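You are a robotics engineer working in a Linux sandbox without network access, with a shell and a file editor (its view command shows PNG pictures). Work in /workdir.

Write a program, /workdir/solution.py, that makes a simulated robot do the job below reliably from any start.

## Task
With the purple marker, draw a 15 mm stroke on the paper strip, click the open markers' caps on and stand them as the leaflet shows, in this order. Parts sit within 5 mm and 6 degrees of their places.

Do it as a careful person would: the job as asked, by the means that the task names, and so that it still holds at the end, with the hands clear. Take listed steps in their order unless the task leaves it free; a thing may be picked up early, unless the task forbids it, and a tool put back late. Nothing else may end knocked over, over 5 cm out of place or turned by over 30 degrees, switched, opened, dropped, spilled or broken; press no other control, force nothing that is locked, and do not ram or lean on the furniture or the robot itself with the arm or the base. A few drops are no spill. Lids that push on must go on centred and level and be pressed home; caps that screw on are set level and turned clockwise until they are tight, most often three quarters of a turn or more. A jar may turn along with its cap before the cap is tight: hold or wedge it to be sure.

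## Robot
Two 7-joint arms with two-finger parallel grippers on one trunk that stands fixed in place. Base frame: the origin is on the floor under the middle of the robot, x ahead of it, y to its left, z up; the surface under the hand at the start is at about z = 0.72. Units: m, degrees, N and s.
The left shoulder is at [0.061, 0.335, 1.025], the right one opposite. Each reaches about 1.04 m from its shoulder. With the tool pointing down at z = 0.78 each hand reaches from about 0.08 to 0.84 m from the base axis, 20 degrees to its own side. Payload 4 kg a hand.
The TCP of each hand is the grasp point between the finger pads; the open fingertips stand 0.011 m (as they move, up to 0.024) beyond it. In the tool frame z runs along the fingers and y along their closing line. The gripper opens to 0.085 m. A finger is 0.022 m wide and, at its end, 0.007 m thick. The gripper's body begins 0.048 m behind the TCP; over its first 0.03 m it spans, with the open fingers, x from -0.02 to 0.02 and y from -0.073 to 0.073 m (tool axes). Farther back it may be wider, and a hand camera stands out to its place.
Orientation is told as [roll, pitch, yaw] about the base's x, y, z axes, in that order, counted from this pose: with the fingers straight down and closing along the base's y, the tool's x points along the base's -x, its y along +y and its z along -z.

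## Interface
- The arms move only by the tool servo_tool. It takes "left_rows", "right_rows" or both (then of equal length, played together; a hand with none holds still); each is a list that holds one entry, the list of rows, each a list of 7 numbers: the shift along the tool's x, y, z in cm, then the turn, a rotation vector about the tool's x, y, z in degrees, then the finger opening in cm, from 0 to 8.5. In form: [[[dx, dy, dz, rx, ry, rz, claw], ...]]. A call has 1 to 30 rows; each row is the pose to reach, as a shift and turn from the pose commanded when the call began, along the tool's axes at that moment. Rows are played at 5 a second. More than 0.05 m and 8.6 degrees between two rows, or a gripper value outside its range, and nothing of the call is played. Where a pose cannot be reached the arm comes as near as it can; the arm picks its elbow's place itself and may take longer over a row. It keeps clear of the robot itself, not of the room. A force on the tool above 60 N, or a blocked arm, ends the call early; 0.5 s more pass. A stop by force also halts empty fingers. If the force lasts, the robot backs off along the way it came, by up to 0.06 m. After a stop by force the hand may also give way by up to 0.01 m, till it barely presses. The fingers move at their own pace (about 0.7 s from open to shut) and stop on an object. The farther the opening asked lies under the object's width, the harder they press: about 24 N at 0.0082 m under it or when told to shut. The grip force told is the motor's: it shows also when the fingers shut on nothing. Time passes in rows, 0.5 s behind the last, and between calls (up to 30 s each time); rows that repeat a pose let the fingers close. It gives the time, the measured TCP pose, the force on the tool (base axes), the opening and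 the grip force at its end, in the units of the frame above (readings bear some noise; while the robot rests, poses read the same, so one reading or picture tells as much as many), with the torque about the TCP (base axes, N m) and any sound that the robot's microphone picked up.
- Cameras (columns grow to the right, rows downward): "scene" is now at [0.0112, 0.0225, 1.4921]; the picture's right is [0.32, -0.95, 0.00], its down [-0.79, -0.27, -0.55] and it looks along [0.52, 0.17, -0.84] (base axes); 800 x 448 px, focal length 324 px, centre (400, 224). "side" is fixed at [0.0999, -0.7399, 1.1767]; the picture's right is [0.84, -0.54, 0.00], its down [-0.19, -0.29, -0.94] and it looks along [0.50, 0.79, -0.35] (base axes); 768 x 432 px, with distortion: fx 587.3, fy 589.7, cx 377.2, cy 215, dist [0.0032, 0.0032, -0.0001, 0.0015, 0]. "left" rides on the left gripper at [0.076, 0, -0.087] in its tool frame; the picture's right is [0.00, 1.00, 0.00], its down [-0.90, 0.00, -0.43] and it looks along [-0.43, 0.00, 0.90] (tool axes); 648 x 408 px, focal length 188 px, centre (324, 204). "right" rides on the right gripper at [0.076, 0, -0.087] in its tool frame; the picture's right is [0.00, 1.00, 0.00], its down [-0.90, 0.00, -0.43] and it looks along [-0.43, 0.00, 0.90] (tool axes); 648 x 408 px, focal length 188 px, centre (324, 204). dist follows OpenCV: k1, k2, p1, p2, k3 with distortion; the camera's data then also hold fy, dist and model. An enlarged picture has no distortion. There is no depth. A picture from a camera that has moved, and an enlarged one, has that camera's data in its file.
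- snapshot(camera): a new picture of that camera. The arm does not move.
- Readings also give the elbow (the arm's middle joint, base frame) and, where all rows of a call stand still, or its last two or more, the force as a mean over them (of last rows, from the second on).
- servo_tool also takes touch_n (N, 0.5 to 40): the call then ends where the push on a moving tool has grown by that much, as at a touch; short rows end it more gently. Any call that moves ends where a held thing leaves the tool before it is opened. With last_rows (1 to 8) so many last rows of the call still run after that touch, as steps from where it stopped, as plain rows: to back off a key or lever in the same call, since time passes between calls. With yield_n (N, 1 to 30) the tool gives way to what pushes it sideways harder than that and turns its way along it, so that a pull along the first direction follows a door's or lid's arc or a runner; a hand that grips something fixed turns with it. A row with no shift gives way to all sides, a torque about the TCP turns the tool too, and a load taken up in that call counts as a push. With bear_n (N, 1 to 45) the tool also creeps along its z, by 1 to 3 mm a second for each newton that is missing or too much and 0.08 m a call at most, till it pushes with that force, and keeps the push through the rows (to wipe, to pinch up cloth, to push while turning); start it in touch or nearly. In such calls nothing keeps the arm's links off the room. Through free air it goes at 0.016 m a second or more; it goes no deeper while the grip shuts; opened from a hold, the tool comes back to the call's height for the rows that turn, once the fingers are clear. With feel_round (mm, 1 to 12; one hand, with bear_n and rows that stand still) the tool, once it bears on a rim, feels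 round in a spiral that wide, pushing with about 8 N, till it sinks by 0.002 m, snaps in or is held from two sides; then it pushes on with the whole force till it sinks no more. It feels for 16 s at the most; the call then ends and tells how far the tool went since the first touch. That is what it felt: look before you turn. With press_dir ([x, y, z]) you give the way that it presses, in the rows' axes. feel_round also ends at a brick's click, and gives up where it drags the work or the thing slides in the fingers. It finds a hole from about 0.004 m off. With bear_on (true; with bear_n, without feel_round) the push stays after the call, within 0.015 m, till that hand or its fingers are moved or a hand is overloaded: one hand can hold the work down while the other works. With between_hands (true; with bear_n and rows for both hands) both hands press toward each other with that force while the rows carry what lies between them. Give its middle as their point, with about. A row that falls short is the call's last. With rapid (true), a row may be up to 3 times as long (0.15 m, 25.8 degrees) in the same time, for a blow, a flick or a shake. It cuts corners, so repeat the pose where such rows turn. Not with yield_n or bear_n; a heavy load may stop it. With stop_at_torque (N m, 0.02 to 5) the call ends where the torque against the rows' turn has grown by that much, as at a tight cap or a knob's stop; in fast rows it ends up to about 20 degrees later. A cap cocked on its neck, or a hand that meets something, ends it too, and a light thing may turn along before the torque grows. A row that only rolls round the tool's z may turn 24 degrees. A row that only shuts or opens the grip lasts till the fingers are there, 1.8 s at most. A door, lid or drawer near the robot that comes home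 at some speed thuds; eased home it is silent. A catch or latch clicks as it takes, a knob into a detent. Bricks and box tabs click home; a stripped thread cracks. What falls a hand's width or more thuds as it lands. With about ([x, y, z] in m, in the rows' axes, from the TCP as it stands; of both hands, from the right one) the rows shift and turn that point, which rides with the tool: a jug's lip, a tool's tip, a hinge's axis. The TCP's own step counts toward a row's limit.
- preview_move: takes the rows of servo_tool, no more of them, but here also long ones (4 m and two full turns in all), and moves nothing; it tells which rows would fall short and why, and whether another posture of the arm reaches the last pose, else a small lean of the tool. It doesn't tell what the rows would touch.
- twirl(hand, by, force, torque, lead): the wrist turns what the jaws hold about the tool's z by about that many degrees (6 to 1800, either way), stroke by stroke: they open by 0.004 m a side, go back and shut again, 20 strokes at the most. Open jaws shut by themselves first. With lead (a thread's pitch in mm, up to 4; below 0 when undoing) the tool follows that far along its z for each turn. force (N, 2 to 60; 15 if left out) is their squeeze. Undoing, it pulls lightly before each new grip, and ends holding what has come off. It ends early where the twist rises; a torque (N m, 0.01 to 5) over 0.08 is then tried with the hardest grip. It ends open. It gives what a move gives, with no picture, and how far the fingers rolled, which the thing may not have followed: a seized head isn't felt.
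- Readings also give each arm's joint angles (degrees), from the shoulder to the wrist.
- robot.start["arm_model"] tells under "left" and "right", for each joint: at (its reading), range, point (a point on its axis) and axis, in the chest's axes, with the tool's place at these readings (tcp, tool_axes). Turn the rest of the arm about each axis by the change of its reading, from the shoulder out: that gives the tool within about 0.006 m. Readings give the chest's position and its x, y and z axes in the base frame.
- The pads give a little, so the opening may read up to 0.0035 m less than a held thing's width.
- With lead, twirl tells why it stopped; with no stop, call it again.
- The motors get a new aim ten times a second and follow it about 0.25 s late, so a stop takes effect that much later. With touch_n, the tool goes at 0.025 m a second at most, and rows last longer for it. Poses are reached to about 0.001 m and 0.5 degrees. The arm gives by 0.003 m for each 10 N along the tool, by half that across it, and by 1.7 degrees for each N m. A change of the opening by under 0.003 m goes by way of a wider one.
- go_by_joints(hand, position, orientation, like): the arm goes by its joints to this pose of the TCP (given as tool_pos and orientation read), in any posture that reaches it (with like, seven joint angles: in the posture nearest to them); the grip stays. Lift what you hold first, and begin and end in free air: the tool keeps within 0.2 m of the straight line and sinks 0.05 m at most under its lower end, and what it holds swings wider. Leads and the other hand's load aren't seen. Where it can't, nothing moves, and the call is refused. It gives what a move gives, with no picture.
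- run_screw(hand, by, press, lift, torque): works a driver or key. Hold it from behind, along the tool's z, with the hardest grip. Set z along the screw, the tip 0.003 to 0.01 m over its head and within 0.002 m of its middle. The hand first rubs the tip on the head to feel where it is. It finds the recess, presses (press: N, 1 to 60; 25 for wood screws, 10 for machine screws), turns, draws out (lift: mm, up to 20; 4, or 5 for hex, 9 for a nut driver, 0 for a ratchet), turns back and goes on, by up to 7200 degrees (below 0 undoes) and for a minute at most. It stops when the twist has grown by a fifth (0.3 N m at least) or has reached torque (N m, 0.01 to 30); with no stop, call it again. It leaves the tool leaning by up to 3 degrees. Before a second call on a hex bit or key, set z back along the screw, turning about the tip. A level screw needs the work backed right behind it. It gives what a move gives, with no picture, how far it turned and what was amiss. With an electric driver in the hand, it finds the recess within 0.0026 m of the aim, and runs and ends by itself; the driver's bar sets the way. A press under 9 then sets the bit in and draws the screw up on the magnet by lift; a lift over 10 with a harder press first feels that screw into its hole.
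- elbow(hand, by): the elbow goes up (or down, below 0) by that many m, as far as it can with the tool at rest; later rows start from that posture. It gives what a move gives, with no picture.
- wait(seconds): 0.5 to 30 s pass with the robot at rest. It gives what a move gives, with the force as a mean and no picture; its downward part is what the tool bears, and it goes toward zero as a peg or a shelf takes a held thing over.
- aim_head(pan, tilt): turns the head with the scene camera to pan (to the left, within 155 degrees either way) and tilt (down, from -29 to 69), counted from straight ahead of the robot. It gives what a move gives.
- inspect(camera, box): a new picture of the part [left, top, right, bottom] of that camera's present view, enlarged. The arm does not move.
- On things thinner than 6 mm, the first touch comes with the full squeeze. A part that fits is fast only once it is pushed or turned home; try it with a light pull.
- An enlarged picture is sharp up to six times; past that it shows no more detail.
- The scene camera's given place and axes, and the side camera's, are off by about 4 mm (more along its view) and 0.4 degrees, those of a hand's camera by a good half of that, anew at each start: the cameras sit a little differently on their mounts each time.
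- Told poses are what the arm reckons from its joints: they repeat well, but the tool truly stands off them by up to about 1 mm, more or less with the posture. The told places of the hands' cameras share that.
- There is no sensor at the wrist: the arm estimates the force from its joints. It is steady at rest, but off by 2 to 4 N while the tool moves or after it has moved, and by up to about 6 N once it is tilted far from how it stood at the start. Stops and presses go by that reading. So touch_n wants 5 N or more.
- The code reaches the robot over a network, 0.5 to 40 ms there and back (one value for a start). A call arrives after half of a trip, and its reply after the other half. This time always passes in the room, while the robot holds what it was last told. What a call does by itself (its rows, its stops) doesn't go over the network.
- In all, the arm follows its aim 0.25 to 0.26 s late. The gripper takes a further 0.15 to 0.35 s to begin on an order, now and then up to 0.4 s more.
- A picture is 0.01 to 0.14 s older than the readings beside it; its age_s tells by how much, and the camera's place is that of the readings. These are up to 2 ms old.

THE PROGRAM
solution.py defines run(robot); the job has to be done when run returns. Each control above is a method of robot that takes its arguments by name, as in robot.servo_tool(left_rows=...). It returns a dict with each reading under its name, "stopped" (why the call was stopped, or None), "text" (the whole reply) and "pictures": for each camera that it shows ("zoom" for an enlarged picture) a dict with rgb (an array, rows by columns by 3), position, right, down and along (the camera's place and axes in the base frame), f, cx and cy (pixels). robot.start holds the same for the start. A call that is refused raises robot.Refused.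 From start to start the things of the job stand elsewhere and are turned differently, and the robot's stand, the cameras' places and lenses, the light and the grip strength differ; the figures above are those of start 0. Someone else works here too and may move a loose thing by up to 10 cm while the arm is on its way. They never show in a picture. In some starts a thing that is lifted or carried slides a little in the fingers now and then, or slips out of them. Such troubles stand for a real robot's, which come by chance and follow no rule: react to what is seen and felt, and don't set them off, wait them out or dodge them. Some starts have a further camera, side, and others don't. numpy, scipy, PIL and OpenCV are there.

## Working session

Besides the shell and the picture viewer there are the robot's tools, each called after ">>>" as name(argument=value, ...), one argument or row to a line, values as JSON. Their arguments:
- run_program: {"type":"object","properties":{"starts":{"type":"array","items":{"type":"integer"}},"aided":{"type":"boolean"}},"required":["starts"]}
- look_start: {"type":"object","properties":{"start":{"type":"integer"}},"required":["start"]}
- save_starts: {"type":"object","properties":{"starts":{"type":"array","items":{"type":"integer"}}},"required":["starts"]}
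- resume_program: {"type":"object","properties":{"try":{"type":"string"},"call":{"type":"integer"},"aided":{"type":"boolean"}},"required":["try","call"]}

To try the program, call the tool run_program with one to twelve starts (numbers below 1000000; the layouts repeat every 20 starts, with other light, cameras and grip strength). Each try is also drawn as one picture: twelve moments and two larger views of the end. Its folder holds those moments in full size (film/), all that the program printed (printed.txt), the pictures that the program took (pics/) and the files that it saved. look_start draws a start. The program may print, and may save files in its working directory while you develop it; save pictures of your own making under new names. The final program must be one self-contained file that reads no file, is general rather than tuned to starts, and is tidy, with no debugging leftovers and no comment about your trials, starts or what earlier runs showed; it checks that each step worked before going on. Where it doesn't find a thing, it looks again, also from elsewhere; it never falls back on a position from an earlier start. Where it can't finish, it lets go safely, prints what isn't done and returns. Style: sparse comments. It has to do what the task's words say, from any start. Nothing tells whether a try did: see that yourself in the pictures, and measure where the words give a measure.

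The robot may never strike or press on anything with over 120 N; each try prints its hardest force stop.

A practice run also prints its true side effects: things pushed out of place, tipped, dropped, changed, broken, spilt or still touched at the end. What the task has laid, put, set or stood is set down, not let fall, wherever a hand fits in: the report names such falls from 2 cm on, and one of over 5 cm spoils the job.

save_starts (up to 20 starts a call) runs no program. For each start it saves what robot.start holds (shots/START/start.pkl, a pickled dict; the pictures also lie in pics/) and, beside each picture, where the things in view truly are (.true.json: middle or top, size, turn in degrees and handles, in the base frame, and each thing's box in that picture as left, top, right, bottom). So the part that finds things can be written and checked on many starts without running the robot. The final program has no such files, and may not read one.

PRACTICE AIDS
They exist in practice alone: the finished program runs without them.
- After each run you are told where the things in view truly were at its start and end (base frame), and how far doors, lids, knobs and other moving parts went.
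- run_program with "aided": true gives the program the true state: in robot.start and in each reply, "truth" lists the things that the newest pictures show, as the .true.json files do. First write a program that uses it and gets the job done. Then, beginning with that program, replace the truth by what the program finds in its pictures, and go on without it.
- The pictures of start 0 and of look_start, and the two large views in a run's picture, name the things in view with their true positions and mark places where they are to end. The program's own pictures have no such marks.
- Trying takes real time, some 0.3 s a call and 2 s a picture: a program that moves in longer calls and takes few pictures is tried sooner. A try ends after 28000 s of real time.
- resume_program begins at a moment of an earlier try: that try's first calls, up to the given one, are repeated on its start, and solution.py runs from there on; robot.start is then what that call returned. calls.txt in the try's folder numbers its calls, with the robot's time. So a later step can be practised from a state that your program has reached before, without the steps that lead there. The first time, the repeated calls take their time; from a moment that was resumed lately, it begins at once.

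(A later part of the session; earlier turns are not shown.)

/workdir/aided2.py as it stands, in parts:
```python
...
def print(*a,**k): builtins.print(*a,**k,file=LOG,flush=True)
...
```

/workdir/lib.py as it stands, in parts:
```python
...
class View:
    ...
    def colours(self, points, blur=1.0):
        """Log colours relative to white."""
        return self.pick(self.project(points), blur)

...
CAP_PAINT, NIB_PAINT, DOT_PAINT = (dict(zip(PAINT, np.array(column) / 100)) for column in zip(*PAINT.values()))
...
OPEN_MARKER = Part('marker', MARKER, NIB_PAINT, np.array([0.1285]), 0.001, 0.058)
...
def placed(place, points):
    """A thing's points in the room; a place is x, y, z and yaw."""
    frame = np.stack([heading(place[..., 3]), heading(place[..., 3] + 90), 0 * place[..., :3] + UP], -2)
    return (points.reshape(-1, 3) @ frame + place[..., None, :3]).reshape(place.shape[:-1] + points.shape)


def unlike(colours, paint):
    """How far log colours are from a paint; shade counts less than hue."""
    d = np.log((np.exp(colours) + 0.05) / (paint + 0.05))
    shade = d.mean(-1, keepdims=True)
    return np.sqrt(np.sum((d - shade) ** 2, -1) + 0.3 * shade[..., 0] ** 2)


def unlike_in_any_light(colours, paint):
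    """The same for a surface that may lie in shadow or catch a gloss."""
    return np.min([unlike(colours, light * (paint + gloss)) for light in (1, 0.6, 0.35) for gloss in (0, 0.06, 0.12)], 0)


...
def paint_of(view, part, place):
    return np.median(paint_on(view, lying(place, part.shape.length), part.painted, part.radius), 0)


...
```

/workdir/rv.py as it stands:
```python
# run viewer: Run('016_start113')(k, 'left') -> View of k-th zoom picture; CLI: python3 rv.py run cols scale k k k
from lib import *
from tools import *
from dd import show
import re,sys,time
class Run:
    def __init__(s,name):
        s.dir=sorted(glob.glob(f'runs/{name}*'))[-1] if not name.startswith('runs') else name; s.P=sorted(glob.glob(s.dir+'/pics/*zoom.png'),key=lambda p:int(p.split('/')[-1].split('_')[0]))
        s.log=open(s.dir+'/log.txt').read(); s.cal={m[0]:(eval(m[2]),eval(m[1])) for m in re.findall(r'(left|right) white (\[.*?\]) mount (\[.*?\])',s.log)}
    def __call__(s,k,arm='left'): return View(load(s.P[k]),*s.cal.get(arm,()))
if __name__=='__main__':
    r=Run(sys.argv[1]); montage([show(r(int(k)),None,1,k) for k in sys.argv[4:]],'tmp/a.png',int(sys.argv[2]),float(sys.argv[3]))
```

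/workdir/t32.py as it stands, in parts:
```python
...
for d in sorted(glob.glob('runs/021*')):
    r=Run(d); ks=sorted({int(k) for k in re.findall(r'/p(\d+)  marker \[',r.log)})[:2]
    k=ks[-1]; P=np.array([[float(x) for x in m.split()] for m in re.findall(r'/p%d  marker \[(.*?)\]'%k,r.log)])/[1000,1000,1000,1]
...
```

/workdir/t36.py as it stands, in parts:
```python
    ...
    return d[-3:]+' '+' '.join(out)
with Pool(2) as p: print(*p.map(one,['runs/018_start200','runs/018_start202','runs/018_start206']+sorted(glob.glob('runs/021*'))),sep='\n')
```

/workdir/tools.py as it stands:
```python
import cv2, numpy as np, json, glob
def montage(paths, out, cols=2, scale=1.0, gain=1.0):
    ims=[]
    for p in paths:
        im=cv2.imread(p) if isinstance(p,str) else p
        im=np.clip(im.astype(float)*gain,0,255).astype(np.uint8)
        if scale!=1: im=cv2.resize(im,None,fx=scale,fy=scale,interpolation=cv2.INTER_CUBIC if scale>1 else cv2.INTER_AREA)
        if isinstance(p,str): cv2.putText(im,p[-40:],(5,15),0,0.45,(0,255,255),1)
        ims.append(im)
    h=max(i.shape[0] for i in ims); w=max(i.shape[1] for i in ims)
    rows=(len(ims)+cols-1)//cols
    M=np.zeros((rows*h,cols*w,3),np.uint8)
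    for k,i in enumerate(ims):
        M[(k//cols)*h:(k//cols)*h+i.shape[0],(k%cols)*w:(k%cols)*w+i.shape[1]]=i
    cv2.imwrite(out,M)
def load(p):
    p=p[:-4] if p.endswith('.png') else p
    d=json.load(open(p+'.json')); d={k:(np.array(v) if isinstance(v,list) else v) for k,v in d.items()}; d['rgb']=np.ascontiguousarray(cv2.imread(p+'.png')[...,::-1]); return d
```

View /workdir/tmp/a.png

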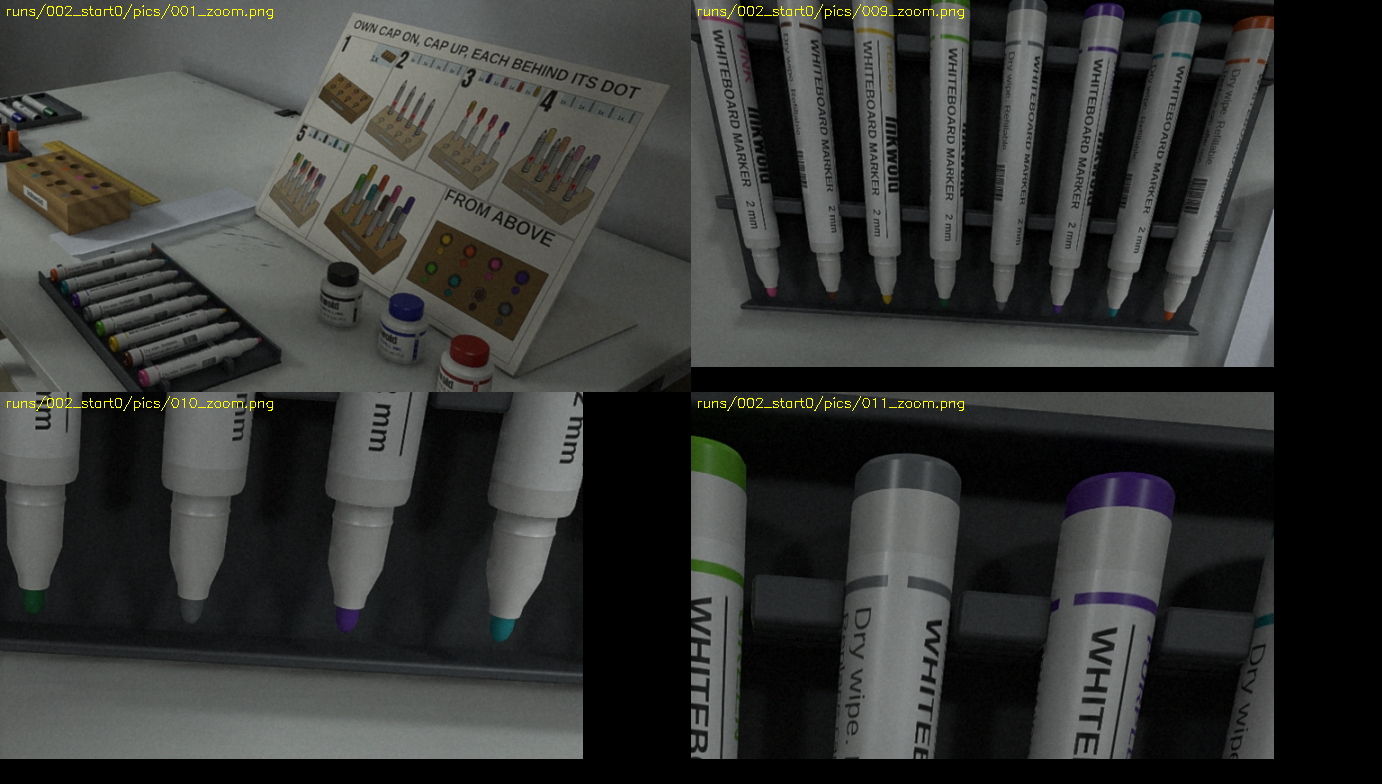

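```bash
cd /workdir
mkdir -p keep/src_028 && cp src/*.py keep/src_028/; cat > t39.py <<'E'
from rv import *
ims=[]
for d in ('026_start876440','026_start670307'):
    r=Run(d); m=re.search(r'/p(\d+) pink marker close \[(.*?)\]',r.log); place=np.array([float(x) for x in m[2].split()])/[1000,1000,1000,1]
    k=max(int(k) for k in re.findall(r'/p(\d+)  marker \[',r.log) if int(k)<int(m[1])); v=r(k,'right')
    g=np.stack(np.meshgrid(np.arange(-.1,.1,.0002),np.arange(.12,-.03,-.0004)[:375],[0.]),-1)[:,:,0]; g[...,1]=np.linspace(.045,-.03,375)[:,None]
    im=np.clip(np.exp(v.colours(placed(place,g),0.6))**0.55*220,0,255).astype(np.uint8)[...,::-1].copy()
    for x in range(-90,91,10): cv2.line(im,(500+5*x,0),(500+5*x,12),(0,255,255),1); cv2.putText(im,str(x),(490+5*x,26),0,0.35,(0,255,255),1)
    ims.append(im)
montage(ims,'tmp/a.png',1,1)
bad=0;n=0
for d in sorted(glob.glob('runs/021*')+glob.glob('runs/026*')):
    r=Run(d)
    for k,name,p in re.findall(r'/p(\d+) (\w+) marker close \[(.*?)\]',r.log):
        place=np.array([float(x) for x in p.split()])/[1000,1000,1000,1]; c=paint_of(r(int(k),'right'),OPEN_MARKER,place)
        a={o:float(unlike_in_any_light(c,q)) for o,q in NIB_PAINT.items()}; b={o:float(unlike(c,q)) for o,q in NIB_PAINT.items()}; n+=1
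        ma,mb=[min(v for o,v in x.items() if o!=name)-x[name] for x in(a,b)]
        if ma<0.08 or mb<0.08: print(d[-6:],name,'any-light margin %.2f plain margin %.2f'%(ma,mb))
print(n)
E
python3 t39.py
```

```text
160
```

View /workdir/tmp/a.png

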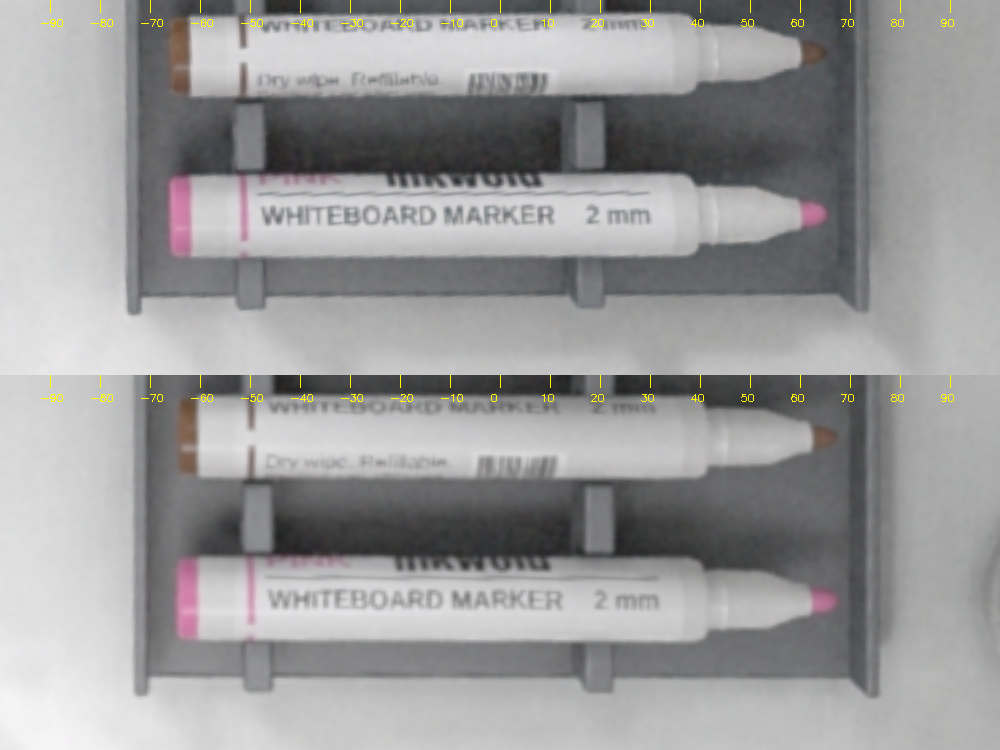

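```bash
cd /workdir; cat build.sh; wc -l src/*.py; cat src/a_core.py src/b0_dev.py src/b_mount.py
```

```text
cd /workdir
cat src/*.py > solution.py
sed "s#^LOG = open('log.txt', 'a')#LOG = open('/dev/null', 'a') if not __import__('os').environ.get('V') else __import__('sys').stdout#" solution.py > lib.py
  157 src/a_core.py
   19 src/b0_dev.py
   14 src/b_mount.py
   87 src/c_shapes.py
  303 src/d_find.py
  173 src/f_arm.py
  420 src/g_job.py
 1173 total
"""Draw a test stroke with the purple marker, then cap each open marker and stand it behind its dot.

The right hand takes a marker from the tray and offers it nib up. The left hand clicks the cap
on, keeps hold of the cap and lowers the marker into its hole. Lengths in m, angles in degrees.
"""
import itertools
from collections import namedtuple
from contextlib import suppress
from functools import partial

import cv2
import numpy as np
from scipy.optimize import linear_sum_assignment
from scipy.spatial.transform import Rotation

TABLE = 0.72
UP = np.array([0.0, 0.0, 1.0])
TOOL_DOWN = np.diag([-1.0, 1.0, -1.0])
CAMERA_AT = np.array([0.0757, 0.0, -0.0872])
CAMERA_AXES = np.array([[0, -0.9028, -0.43], [1, 0, 0], [0, -0.43, 0.9028]])


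class Setback(Exception):
    """A step did not work; the job looks again and repeats it."""


def unit(v):
    return v / np.maximum(np.linalg.norm(v, axis=-1, keepdims=True), 1e-9)


def heading(yaw):
    a = np.radians(yaw)
    return np.stack([np.cos(a), np.sin(a), np.zeros_like(a)], -1)


def azimuth(v):
    return float(np.degrees(np.arctan2(v[1], v[0])))


def wrap(angle):
    return (angle + 180) % 360 - 180


def at_height(p, z):
    return np.array([p[0], p[1], z])


def facing(yaw, dip=0.0):
    """Tool axes: fingers down, camera side toward yaw, then tipped so that this side dips."""
    return Rotation.from_euler('ZY', [yaw, dip], degrees=True).as_matrix() @ np.diag([1.0, -1.0, -1.0])


def swing(a, b):
    """The least rotation that takes direction a to direction b."""
    normal = np.cross(a, b)
    return Rotation.from_rotvec(unit(normal) * np.arctan2(np.linalg.norm(normal), a @ b)).as_matrix()


def lines(starts, ends, pieces):
    """Straight lines cut into runs of four points: (..., line, 3) to (..., run, 4, 3)."""
    t = ((np.arange(pieces)[:, None] + np.linspace(0, 1, 4)) / pieces)[..., None]
    starts, ends = np.asarray(starts)[..., None, None, :], np.asarray(ends)[..., None, None, :]
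    runs = starts + t * (ends - starts)
    return runs.reshape(runs.shape[:-4] + (-1, 4, 3))


def arcs(centre, u, v, first=0, last=360, pieces=8):
    """Runs along centre + u cos + v sin."""
    a = np.radians(first + (last - first) * (np.arange(pieces)[:, None] + np.linspace(0, 1, 4)) / pieces)[..., None]
    centre, u, v = (np.asarray(x)[..., None, None, :] for x in (centre, u, v))
    return centre + u * np.cos(a) + v * np.sin(a)


def fit(score, start, step, reach, width, tries=3):
    """Maximise score(poses, edge width): a grid around start, then a shrinking cloud around its best cells."""
    cells = np.array(list(itertools.product(*[range(-r, r + 1) for r in reach])))
    values = np.concatenate([score(start + cells[k:k + 3000] * step, width) for k in range(0, len(cells), 3000)])
    draws = np.random.default_rng(0).standard_normal((9, 20 * len(step), len(step)))
    found = []
    for _ in range(tries):
        cell = cells[np.argmax(values)]
        values[np.abs(cells - cell).max(1) <= 1] = -9
        spread = 0.6 * np.eye(len(step))
        for draw, band in zip(draws, np.geomspace(0.8, 0.3, len(draws))):
            cloud = cell + np.vstack([0 * draw[:1], draw, -draw]) @ spread.T
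            value = score(start + cloud * step, width * band)
            best = cloud[np.argsort(-value)[:len(cloud) // 8]]
            spread = np.linalg.cholesky(0.8 * (best - cell).T @ (best - cell) / len(best) + 0.2 * spread @ spread.T)
            cell = best.mean(0)
        found.append((start + cell * step, float(value.max())))
    return max(found, key=lambda pair: pair[1])


class View:
    """A hand camera's picture; mount is the camera's shift in its own axes."""

    def __init__(self, picture, mount=(0, 0, 0), white=(1, 1, 1)):
        self.axes = np.stack([picture['right'], picture['down'], picture['along']], 1)
        self.tool = Rotation.from_matrix(self.axes @ CAMERA_AXES.T).as_matrix()
        self.tcp = picture['position'] - self.tool @ CAMERA_AT
        self.origin = picture['position'] + self.axes @ np.asarray(mount, float)
        self.f, self.centre = picture['f'], np.array([picture['cx'], picture['cy']])
        self.size = np.array(picture['rgb'].shape[1::-1])
        self.rgb = (picture['rgb'].astype(np.float32) + 4) / np.float32(white)
        self.rgb /= np.percentile(self.rgb[::4, ::4].mean(-1), 90)
        self.raw, self.blurs = picture['rgb'], {}

    def white_of_table(self):
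        pixels = self.raw[::3, ::3].reshape(-1, 3) + 4.0
        pixels = pixels[pixels.max(1) < 250]
        bright = pixels[pixels.sum(1) > 0.7 * np.percentile(pixels.sum(1), 90)]
        return np.median(bright / bright.mean(1, keepdims=True), 0)

    def log(self, blur):
        blur = round(min(max(blur, 0.6), 4), 1)
        if blur not in self.blurs:
            self.blurs[blur] = np.log(cv2.GaussianBlur(self.rgb, (0, 0), blur))
        return self.blurs[blur]

    def project(self, points):
        d = ((points - self.origin) @ self.axes).astype(np.float32)
        return np.float32(self.centre) + np.float32(self.f) * d[..., :2] / np.maximum(d[..., 2:], 1e-3)

    def holds(self, uv):
        return np.all((uv > 2) & (uv < self.size - 2), axis=-1)

    def shows(self, points):
        """Whether points are in the picture and not behind the hand."""
        eye, sight = (self.origin - self.tcp) @ self.tool, (points - self.origin) @ self.tool
        x, y, _ = np.moveaxis(eye + sight * (0.015 - eye[2]) / np.maximum(sight[..., 2:], 1e-3), -1, 0)
        return self.holds(self.project(points)) & ((x > 0.013) | (np.abs(y) > 0.035 - x))

    def pick(self, uv, blur):
        flat = np.clip(uv.reshape(-1, 2) - 0.5, -9, 2000).astype(np.float32)
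        out = cv2.remap(self.log(blur), np.resize(flat, (-(-len(flat) // 1024), 1024, 2)), None,
                        cv2.INTER_LINEAR, borderMode=cv2.BORDER_REPLICATE)
        return out.reshape(-1, 3)[:len(flat)].reshape(uv.shape[:-1] + (3,))

    def colours(self, points, blur=1.0):
        """Log colours relative to white."""
        return self.pick(self.project(points), blur)

    def pixels(self, length, points):
        depth = (np.reshape(points, (-1, 3))[::7] - self.origin) @ self.axes[:, 2]
        return length * self.f / max(float(depth.mean()), 0.03)

    def edges(self, runs, width):
        """How clearly each run lies on an edge of the picture, from 0 to 1."""
        pixels = max(self.pixels(width, runs), 1.0)
        uv = self.project(runs)
        middle = (uv[..., 1:, :] + uv[..., :-1, :]) / 2
        across = unit(np.diff(uv, axis=-2))[..., ::-1] * np.float32([pixels, -pixels])
        step = (self.pick(middle + across, 0.6 * pixels) - self.pick(middle - across, 0.6 * pixels)).mean(-2)
        step = np.linalg.norm(step, axis=-1)
        return step / (step + 0.35) * self.holds(middle[..., 1, :])


LOG = open('log.txt', 'a')  #DEV
STOP = ''  #DEV
CALLS = [0, -1]  #DEV
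def note(*a):  #DEV
    def f(x):  #DEV
        if isinstance(x, Pose): return '(%s %s)' % (f(x.foot), np.round(x.axis, 3))  #DEV
        if isinstance(x, np.ndarray) and x.shape in ((3,), (4,)) and np.abs(x[:3]).max() < 1.5: return str(np.round(x * [1000, 1000, 1000, 1][:len(x)], 1))  #DEV
        return '%.4g' % x if isinstance(x, (float, np.floating)) else str(x)  #DEV
    print('%03d/p%d' % tuple(CALLS), *map(f, a), file=LOG, flush=True)  #DEV
def keep(tag, im): cv2.imwrite('my_%03d_%s.png' % (CALLS[0], tag), np.uint8(im))  #DEV
np.set_printoptions(suppress=True, linewidth=200, precision=3)  #DEV
class Counted:  #DEV
    def __init__(s, robot): s.r, s.start, s.Refused = robot, robot.start, robot.Refused  #DEV
    def __getattr__(s, k):  #DEV
        def call(**kw):  #DEV
            r = getattr(s.r, k)(**kw); CALLS[0] += 1; CALLS[1] += k == 'inspect'  #DEV
            if r.get('stopped') or r.get('heard'): note('  >>', k, 't', r.get('t'), r.get('stopped'), r.get('heard'))  #DEV
            return r  #DEV
        return call  #DEV
def fit_mount(view, gap):
    """The camera's true shift on its mount, from a view of the edges of its own open pads."""
    long = np.array([[(11, 1.3, -25), (11, 1.3, 5)], [(11, 6.5, -25), (11, 6.5, 5)],
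                     [(-11, 0, -25), (-11, 0, 5)], [(-7, 0, 11), (7, 0, 11)]])
    short = np.array([[(10, 1.5, 9), (10, 6, 9)], [(11, 2, -26.4), (11, 6, -26.4)]])
    pad = np.vstack([lines(long[:, 0], long[:, 1], 4), lines(short[:, 0], short[:, 1], 3)]) / 1000 + [0, gap / 2, 0]
    runs = view.tcp + np.vstack([pad, pad * [1, -1, 1]]) @ view.tool.T

    def score(shifts, width):
        return view.edges(runs - (shifts @ view.axes.T)[:, None, None], width).mean(-1)

    return fit(score, np.zeros(3), [0.001, 0.001, 0.0015], [7, 7, 7], 0.0007)
```

```bash
cd /workdir; cat src/c_shapes.py src/d_find.py
```

```text
Pose = namedtuple('Pose', 'foot axis')


class Shape:
    """A round thing's outline, in mm from its foot along its axis.

    sides: (from, radius, to, radius, pieces); rims: (at, radius, the way its face looks or 0, pieces).
    """

    def __init__(self, sides, rims):
        runs, looks = [], []
        for s0, r0, s1, r1, pieces in sides:
            runs += list(lines([(s0, r0, 0), (s0, -r0, 0)], [(s1, r1, 0), (s1, -r1, 0)], pieces))
            looks += [0] * 2 * pieces
        for s, r, face, pieces in rims:
            runs += list(arcs((s, 0, 0), (0, r, 0), (0, 0, r), 0, 180 + 180 * abs(face), pieces * (1 + abs(face))))
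            looks += [0] * pieces + [face] * pieces * abs(face)
        self.runs, self.looks = np.array(runs) / 1000, np.array(looks)
        self.length = self.runs[..., 0].max()
        self.flat = self.runs * [1, 1, 0] - [self.length / 2, 0, 0]

    def outline(self, view, pose):
        """The runs as this view would see them, and which of them face it."""
        eye = view.origin - pose.foot
        side = unit(np.cross(eye, pose.axis))
        frame = np.stack([np.broadcast_to(pose.axis, side.shape), side, np.cross(pose.axis, side)], -2)
        runs = (self.runs.reshape(-1, 3) @ frame).reshape(frame.shape[:-2] + self.runs.shape) + pose.foot[..., None, None, :]
        return runs, self.looks * (np.sum(eye * pose.axis, -1)[..., None] - self.runs[:, 0, 0]) >= 0

    def match(self, view, pose, width):
        runs, shown = self.outline(view, pose)
        return (view.edges(runs, width) * shown).sum(-1) / shown.sum(-1)


class Hanging(Shape):
    """Seen from above, a white barrel's foot is the one edge with much more blue inside than outside."""

    def match(self, view, pose, width):
        rim = pose.foot + 0.008 * np.cross(pose.axis, unit(np.cross(view.origin - pose.foot, pose.axis)))
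        rise = view.colours(rim + 0.004 * pose.axis, 2) - view.colours(rim - 0.004 * pose.axis, 2)
        return super().match(view, pose, width) + 0.1 * (np.tanh(rise[..., 2] / 0.25) - 1)


MARKER = Shape([(3, 8, 101, 8, 6), (108, 5.5, 116, 5.5, 1), (117.3, 5.5, 126, 2.7, 1), (126.3, 2.25, 130, 2, 1), (130.4, 1.6, 132, 0.2, 1)],
               [(0.2, 7.7, -1, 2), (4.5, 8, 0, 2), (104.3, 7.8, 1, 2), (126, 2.4, 0, 1)])
MARKER_TOP = Shape([(80, 8, 103, 8, 1), (108, 5.5, 116, 5.5, 1), (126.3, 2.25, 131, 1.7, 1)],
                   [(104, 7.9, 1, 4), (116, 5.5, 1, 3), (126, 2.3, 0, 2)])
CAP = Shape([(1, 8.5, 32, 7.65, 2)], [(0, 8.5, -1, 4), (34, 7.3, 1, 4), (34, 5.6, 1, 3)])
CAP_MOUTH = Shape([(1, 8.5, 13, 8.2, 3)], [(0, 8.5, -1, 3)])
CAP_ASIDE = Shape([(0.5, 8.5, 4.5, 8.5, 2), (7, 8, 32, 7.5, 4)], [(0, 8.3, -1, 3), (0, 6.7, -1, 2), (34, 7.2, 1, 3), (34, 5.6, 1, 2)])
CAPPED, HANGING = (kind([(2, 8, 100, 8, 4), (105, 8.5, 136, 7.65, 1)], [(0.2, 7.8, -1, 6), (104, 8.5, 0, 4), (138, 7.3, 1, 3), (138, 5.6, 1, 2)])
                   for kind in (Shape, Hanging))
BARREL = CAPPED.length - CAP.length
PADS, FINGERTIPS = np.array([0, 0, 0.014]), np.array([0, 0, 0.024])


def in_room(grip, tcp, axes):
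    return Pose(tcp + grip.foot @ axes.T, grip.axis @ axes.T)


def slid(grip, change):
    """The grip after a slide along the axis, across it, toward a pad, and a pivot between the pads."""
    along, across, aside, pivot = np.moveaxis(change, -1, 0)[..., None]
    y, cos, sin = np.array([0.0, 1.0, 0.0]), np.cos(np.radians(pivot)), np.sin(np.radians(pivot))
    axis, lever = (v * cos + np.cross(y, v) * sin for v in (grip.axis, grip.foot - PADS))
    return Pose(PADS + lever + along * axis + across * np.cross(y, axis) + aside * y, axis)


def fit_grip(grip, step, reach, shape, view, other_shape=None, other_view=None):
    """How a thing sits in the fingers, from the hand's own view and perhaps the other hand's."""
    def score(changes, width):
        own = changes[:, :4]
        value = shape.match(view, in_room(slid(grip, own), view.tcp, view.tool), width)
        if other_view is not None:
            # The two arms disagree a little about where they are.
            other = own + changes[:, 4:] @ np.eye(2, 4, 1)
            value = (value + other_shape.match(other_view, in_room(slid(grip, other), view.tcp, view.tool), width)) / 2
        return value - np.log1p((changes / usual) ** 2).sum(1) * 0.01

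    count = 4 if other_view is None else 6
    usual = np.array([0.004, 0.0015, 0.0005, 2.5, 0.001, 0.0015])[:count]
    change, value = fit(score, np.zeros(count), np.array([*step, 0.0008, 0.001])[:count], [*reach, 0, 1][:count], 0.0008, tries=4)
    if other_view is not None:
        change[1] += change[4]
    return slid(grip, change[:4]), value




CELL = 0.002
# Cap, nib and dot, in percent of white.
PAINT = {'purple': [(37, 21, 62), (30, 18, 48), (49, 32, 73)], 'yellow': [(92, 75, 6), (81, 66, 14), (105, 88, 28)],
         'orange': [(77, 33, 6), (55, 24, 9), (105, 54, 26)], 'pink': [(100, 53, 75), (73, 31, 50), (105, 50, 75)],
         'lime': [(42, 72, 18), (15, 37, 23), (60, 90, 32)], 'teal': [(14, 59, 64), (10, 35, 36), (32, 70, 73)],
         'brown': [(31, 18, 10), (28, 18, 14), (49, 34, 25)], 'grey': [(51, 52, 55), (38, 39, 41), (58, 58, 59)]}
CAP_PAINT, NIB_PAINT, DOT_PAINT = (dict(zip(PAINT, np.array(column) / 100)) for column in zip(*PAINT.values()))
BAMBOO = np.array([0.8, 0.64, 0.43])

# What may have to be picked up lying: where it is painted (along it, at what radius) and where it is gripped.
Part = namedtuple('Part', 'name shape paints painted radius held_at')
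OPEN_MARKER = Part('marker', MARKER, NIB_PAINT, np.array([0.1285]), 0.001, 0.058)
LOOSE_CAP = Part('cap', CAP_ASIDE, CAP_PAINT, np.array([0.008, 0.017, 0.026]), 0.008, 0.022)
CAPPED_MARKER = Part('capped marker', CAPPED, CAP_PAINT, BARREL + LOOSE_CAP.painted, 0.008, BARREL + LOOSE_CAP.held_at)

HOLES = np.array([(x, y, 0) for y in (29, -17) for x in (63, 21, -21, -63)]) / 1000
DOTS = HOLES - [0, 0.0185, 0]
CORNERS = np.array([(92, 48, 0), (-92, 48, 0), (-92, -48, 0), (92, -48, 0)]) / 1000
STAND_TOP, PAPER_TOP = TABLE + 0.0465, TABLE + 0.001
HOLE_DEPTH = 0.0385
STANDING = CAPPED.length - HOLE_DEPTH
STAND_EDGES = np.vstack([*arcs(DOTS, (0.0055, 0, 0), (0, 0.0055, 0), pieces=4),
                         *arcs(HOLES - 0.0014 * UP, (0.0085, 0, 0), (0, 0.0085, 0), pieces=4),
                         lines(CORNERS, np.roll(CORNERS, 1, 0), 4)])


def placed(place, points):
    """A thing's points in the room; a place is x, y, z and yaw."""
    frame = np.stack([heading(place[..., 3]), heading(place[..., 3] + 90), 0 * place[..., :3] + UP], -2)
    return (points.reshape(-1, 3) @ frame + place[..., None, :3]).reshape(place.shape[:-1] + points.shape)


def unlike(colours, paint):
    """How far log colours are from a paint; shade counts less than hue."""
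    d = np.log((np.exp(colours) + 0.05) / (paint + 0.05))
    shade = d.mean(-1, keepdims=True)
    return np.sqrt(np.sum((d - shade) ** 2, -1) + 0.3 * shade[..., 0] ** 2)


def unlike_in_any_light(colours, paint):
    """The same for a surface that may lie in shadow or catch a gloss."""
    return np.min([unlike(colours, light * (paint + gloss)) for light in (1, 0.6, 0.35) for gloss in (0, 0.06, 0.12)], 0)


def likeness(view, points, paint):
    """From 0 to 1."""
    colours = view.colours(points, view.pixels(0.0015, points))
    return view.shows(points) * np.exp(-(unlike_in_any_light(colours, paint) / 0.3) ** 2)


def likest(colour, paints):
    return min(paints, key=lambda name: unlike(colour, paints[name]))


def is_cap(colour, name):
    cost = {other: unlike_in_any_light(colour, paint) for other, paint in CAP_PAINT.items()}
    return cost[name] <= min(0.55, *cost.values())


def named(things, colours, paints, limit):
    """Give each paint to one thing at most."""
    if not things:
        return {}
    cost = np.minimum([unlike(np.array(colours), paint) for paint in paints.values()], limit)
    return {list(paints)[k]: things[i] for k, i in zip(*linear_sum_assignment(cost)) if cost[k, i] < limit}


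def level_grid(centre, radius, cell=CELL):
    steps = np.arange(-radius, radius, cell)
    return centre + np.stack(np.meshgrid(steps, steps, [0.0], indexing='ij'), -1)[:, :, 0]


def peaks(values, count):
    """The cells of the highest local maxima."""
    cells = np.argwhere(values == cv2.dilate(values, np.ones((9, 9))))
    return [tuple(cell) for cell in cells[np.argsort(-values[tuple(cells.T)])[:count]]]


def sweep(grid, layers, points, layer_of, count):
    """The best places for a flat pattern whose points each read one of the layers."""
    size, pad, yaws = len(grid), int(np.linalg.norm(points, axis=1).max() / CELL) + 2, np.arange(-180, 180, 3)
    layers = np.pad(np.float32(layers), [(0, 0), (pad, pad), (pad, pad)])
    totals = []
    for yaw in yaws:
        cells = pad + np.rint(placed(np.array([0, 0, 0, yaw]), points) / CELL).astype(int)
        totals.append(sum(layers[k, i:i + size, j:j + size] for k, (i, j, _) in zip(layer_of(yaw), cells)))
    totals = np.array(totals)
    return [np.append(grid[cell], yaws[np.argmax(totals[(..., *cell)])]) for cell in peaks(totals.max(0), count)]


def sweep_edges(view, centre, radius, runs, count, marks=(), paint=None):
    """Likely places of an outline that lies flat at the height of centre and may have painted marks."""
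    grid, half = level_grid(centre, radius), 0.003 * heading(np.arange(0, 180, 15))
    layers = [view.edges(grid[:, :, None] + dash, CELL) for dash in lines(-half, half, 1)]
    if paint is not None:
        layers.append(4 * likeness(view, grid, paint))
    slopes = np.array([azimuth(run[-1] - run[0]) for run in runs])
    points = np.vstack([runs[:, 1:3].mean(1), *marks])
    return sweep(grid, layers, points, lambda yaw: [*np.rint((slopes + yaw) / 15).astype(int) % 12, *[12] * len(marks)], count)


class Stand:
    """The stand: which hole each colour has, and which colours stand in it."""

    def __init__(self):
        self.holes, self.stood = {}, []

    def hole(self, place, name):
        return placed(place, HOLES[self.holes[name]])

    def marks(self):
        """The dots and the tops of the standing caps, each with its paint."""
        return ([(DOTS[k], DOT_PAINT[name]) for name, k in self.holes.items()]
                + [(HOLES[self.holes[name]] + STANDING * UP, CAP_PAINT[name]) for name in self.stood])

    def clear(self, view, place, points):
        """Whether neither the hand nor a standing marker hides points of the stand."""
        points = placed(place, points)
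        rise = np.linspace(0.002, STANDING, 21)[:, None] + place[2] - points[:, 2]
        sight = points + rise[..., None] * (view.origin - points) / (view.origin - points)[:, 2:]
        hidden = np.zeros(rise.shape, bool)
        for name in self.stood:
            hidden |= (np.linalg.norm((sight - self.hole(place, name))[..., :2], axis=-1) < 0.0095) & (rise > 0.001)
        return view.shows(points) & ~hidden.any(0)

    def fit(self, view, place):
        """The refined place and its score, which is 0 if too little of the top shows."""
        runs = STAND_EDGES[self.clear(view, place, STAND_EDGES[:, 1])]
        if len(runs) < 12:
            return place, 0.0

        def score(places, width):
            odd = ((places[:, 2] - STAND_TOP) / 0.002) ** 2 + np.log1p((places[:, 3] - place[3]) ** 2)
            return view.edges(placed(places, runs), width).mean(-1) - 0.01 * odd

        return fit(score, place, np.array([0.0015, 0.0015, 0.001, 1.5]), [3, 3, 0, 2], 0.0015, tries=2)

    def agrees(self, view, place):
        """How well the marks in view show their own colours."""
        shares = [likeness(view, placed(place, mark), paint) for mark, paint in self.marks() if self.clear(view, place, mark[None])]
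        return (sum(shares) + 0.25) / (len(shares) + 0.5)

    def has(self, view, place, name):
        """Whether a close view shows the cap of this colour upright over its hole."""
        foot, clearness, colour = fit_cap(view, self.hole(place, name) + (STANDING - CAP.length) * UP, name)
        note(name, 'stands', foot - self.hole(place, name), clearness, unlike_in_any_light(colour, CAP_PAINT[name]), unlike_in_any_light(colour, BAMBOO))  #DEV
        return clearness > 0.3 and unlike_in_any_light(colour, CAP_PAINT[name]) < unlike_in_any_light(colour, BAMBOO)

    def find_empty(self, view, centre, radius):
        between = np.vstack([HOLES, DOTS])[:, None] + [(0.019, 0, 0), (-0.019, 0, 0)]
        found = []
        for place in sweep_edges(view, at_height(centre, STAND_TOP), radius, STAND_EDGES, 8):
            if np.mean(unlike(view.colours(placed(place, between)), BAMBOO) < 0.3) > 0.5:
                # Turned half round, the holes nearly fall on the dots.
                turned = np.append(placed(place, DOTS[0] + HOLES[7]), place[3] + 180)
                found += [self.fit(view, place), self.fit(view, turned)]
        place, score = max(found, key=lambda pair: pair[1], default=(None, 0))
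        note('empty stand', place, [round(f[1], 2) for f in found])  #DEV
        return {'stand': place} if score > 0.45 else {}

    def find(self, view, centre, radius):
        if not self.holes:
            return self.find_empty(view, centre, radius)
        grid, marks = level_grid(at_height(centre, STAND_TOP), radius), self.marks()
        layers = [likeness(view, grid + mark[2] * UP, paint) for mark, paint in marks]
        place, score = self.fit(view, sweep(grid, layers, np.array([mark for mark, _ in marks]), lambda yaw: range(len(marks)), 1)[0])
        note('stand', place, score, self.agrees(view, place))  #DEV
        return {'stand': place} if score > 0.42 and self.agrees(view, place) > 0.5 else {}


def lying(place, length):
    return Pose(place[..., :3] - length / 2 * heading(place[..., 3]), heading(place[..., 3]))


def fit_lying(view, shape, place, reach):
    def score(places, width):
        return shape.match(view, lying(places, shape.length), width) - 0.01 * np.log1p(((places[:, 2] - place[2]) / 0.002) ** 2)

    return fit(score, place, np.array([0.0015, 0.0015, 0.002, 1.0]), reach, 0.0012, tries=2)


def paint_on(view, pose, along, radius):
    """The colours on the side of a round thing that faces the camera; a gloss may streak its middle."""
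    points = pose.foot + np.reshape(along, (-1, 1)) * pose.axis
    side = unit(np.cross(view.origin - points, pose.axis))
    points = np.array([points + radius * (np.cos(a) * np.cross(pose.axis, side) + np.sin(a) * side) for a in (-0.6, 0, 0.6)])
    return np.median(view.colours(points, view.pixels(0.0007, points)), 0)


def paint_of(view, part, place):
    return np.median(paint_on(view, lying(place, part.shape.length), part.painted, part.radius), 0)


def find_markers(view, centre, radius, names):
    """The open markers in the tray."""
    places, colours = [], []
    for place in sweep_edges(view, at_height(centre, TABLE + 0.018), radius, MARKER.flat, 30):
        if np.percentile(paint_on(view, lying(place, MARKER.length), np.arange(0.01, 0.12, 0.003), 0.008).mean(1), 30) > -1.0:
            place, score = fit_lying(view, MARKER, place, [2, 1, 0, 1])
            if score > 0.62 and all(np.linalg.norm(place[:3] - other[:3]) > 0.01 for other in places):
                places.append(place)
                colours.append(paint_of(view, OPEN_MARKER, place))
                note(' marker', place, round(score, 2), likest(colours[-1], NIB_PAINT), round(float(unlike(colours[-1], NIB_PAINT[likest(colours[-1], NIB_PAINT)])), 2))  #DEV
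    return named(places, colours, {name: NIB_PAINT[name] for name in names}, 0.5)


def fit_either_way(view, shape, place, reach):
    return max((fit_lying(view, shape, place + [0, 0, 0, turn], reach) for turn in (0, 180)), key=lambda pair: pair[1])


def find_fallen(view, centre, radius, part, name):
    """The place of a part that lies loose, if its paint is right and even the weaker half of its outline shows."""
    shape, paint, tries = part.shape, part.paints[name], []
    marks = np.outer(part.painted - shape.length / 2, [1, 0, 0])
    for place in sweep_edges(view, at_height(centre, TABLE + 0.0085), radius, shape.flat, 8, marks, paint):
        place, _ = fit_either_way(view, shape, place, [2, 2, 0, 2])
        runs, shown = shape.outline(view, lying(place, shape.length))
        weaker = np.sort(view.edges(runs[shown], 0.0006))[:shown.sum() // 2].mean()
        cost = unlike_in_any_light(paint_of(view, part, place), paint)
        note(name, 'fallen', part.name, place, weaker, cost) if weaker > 0.3 and cost < 0.5 else None  #DEV
        if weaker > 0.38 and cost < 0.35:
            tries.append((weaker - cost, place))
    return max(tries, key=lambda pair: pair[0], default=(0, None))[1]


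def top_paint(view, tops):
    points = tops[..., None, :] + 0.003 * heading(np.arange(0, 360, 72))
    return np.median(view.colours(points, view.pixels(0.001, points)), -2)


def roundness(view, tops, width):
    """How clearly the weaker part of a cap top's rim shows."""
    rim = arcs(tops, (0.0074, 0, 0), (0, 0.0074, 0))
    return np.sort(view.edges(rim, width), -1)[..., :5].mean(-1)


def fit_cap(view, foot, name):
    """An upright cap's refined foot, its clearness (0 unless its top is evenly of that paint) and its colour."""
    def score(spots, width):
        return CAP.match(view, Pose(np.column_stack([spots, np.full(len(spots), foot[2])]), UP), width)

    spot, value = fit(score, foot[:2], np.array([0.001, 0.001]), [5, 5], 0.001, tries=2)
    top = at_height(spot, foot[2] + CAP.length)
    colour, points = top_paint(view, top), top + np.multiply.outer([0.002, 0.0045], heading(np.arange(0, 360, 45)))
    even = view.colours(points, view.pixels(0.0008, points)).mean(-1).std() < 0.13
    note('   uneven', view.colours(points, view.pixels(0.0008, points)).mean(-1).std()) if view.f > 900 else None  #DEV
    return top - CAP.length * UP, (value + roundness(view, top, 0.0008)) / 2 * (even and is_cap(colour, name)), colour


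def find_caps(view, centre, radius, names, height=TABLE + 0.008, avoid=()):
    """The upright caps whose mouths are at this height; those near the centre are preferred, those near avoid less so."""
    tops = level_grid(at_height(centre, height + CAP.length), radius)
    outline = np.float32([roundness(view, row, 0.0015) + CAP.match(view, Pose(row - CAP.length * UP, UP), 0.0015) for row in tops]) / 2
    paint = top_paint(view, tops)
    found = {}
    for name in names:
        tries = []
        for cell in peaks(np.float32(outline - 0.5 * unlike(paint, CAP_PAINT[name])), 5):
            foot, clearness, colour = fit_cap(view, tops[cell] - CAP.length * UP, name)
            merit = clearness - 0.3 * unlike(colour, CAP_PAINT[name])
            if merit > 0.28:
                doubts = sum(np.linalg.norm(foot - spot) < 0.012 for spot in avoid)
                tries.append((merit - 0.3 * np.linalg.norm((foot - centre)[:2]) - 0.2 * doubts, foot))
        if tries:
            found[name] = max(tries, key=lambda pair: pair[0])[1]
        note(name, 'cap', [round(float(t[0]), 2) for t in tries], found.get(name))  #DEV
    return found


def paper_likeness(view, points):
    """From 0 to 1; paper is a shade bluer than the table."""
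    colours = view.colours(points, view.pixels(0.002, points))
    light = view.shows(points) & (colours.mean(-1) > -1.0) & (np.ptp(colours, axis=-1) < 0.15)
    return light * np.clip((colours[..., 2] - colours[..., 1] - 0.015) / 0.035, 0, 1)


def find_paper(view, centre, radius):
    grid = level_grid(at_height(centre, PAPER_TOP), radius)
    along = np.linspace(-0.14, 0.14, 15)
    inside = np.array([(x, y, 0) for x in along for y in (-0.04, 0, 0.04)])
    outside = np.array([(x, y, 0) for x in along for y in (-0.054, 0.054)] + [(x, y, 0) for x in (-0.156, 0.156) for y in (-0.03, 0, 0.03)])
    blue = paper_likeness(view, grid)
    paper = sweep(grid, [blue, -blue], np.vstack([inside, outside]), lambda yaw: [0] * len(inside) + [1] * len(outside), 1)[0]
    paper[3] = (paper[3] + 90) % 180 - 90
    contrast = paper_likeness(view, placed(paper, inside)).mean() - paper_likeness(view, placed(paper, outside)).mean()
    note('paper', paper, contrast)  #DEV
    return {'paper': paper} if contrast > 0.3 else {}


def inked(view, middle, way):
    """The length of the pale line near middle; it is darker than the paper beside it, most of all in green."""
    cell = 0.00025
    points = placed(np.append(middle, azimuth(way)), level_grid(np.zeros(3), 0.03, cell))
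    light = view.colours(points, view.pixels(0.0004, points)) @ np.float32([-0.25, 1.5, -0.25])
    ink = cv2.morphologyEx(light, cv2.MORPH_BLACKHAT, cv2.getStructuringElement(cv2.MORPH_ELLIPSE, (25, 25)))
    ink = ((ink - np.median(ink)) * view.holds(view.project(points)))[24:-24, 24:-24]
    blots, _ = cv2.findContours(np.uint8(ink > np.clip(0.45 * np.percentile(ink, 99), 0.02, 0.04)), cv2.RETR_EXTERNAL, cv2.CHAIN_APPROX_NONE)
    keep('ink', np.clip(ink * 1500, 0, 255))  #DEV
    note('tint', np.percentile(ink, [5, 90, 99, 100]).round(3).tolist(), [np.round(cv2.minAreaRect(b)[1]).tolist() for b in blots][:6])  #DEV
    inner = [blot for blot in blots if blot.min() > 0 and blot.max() < len(ink) - 1]
    return cell * max((max(cv2.minAreaRect(blot)[1]) + 1 for blot in inner), default=0)
```

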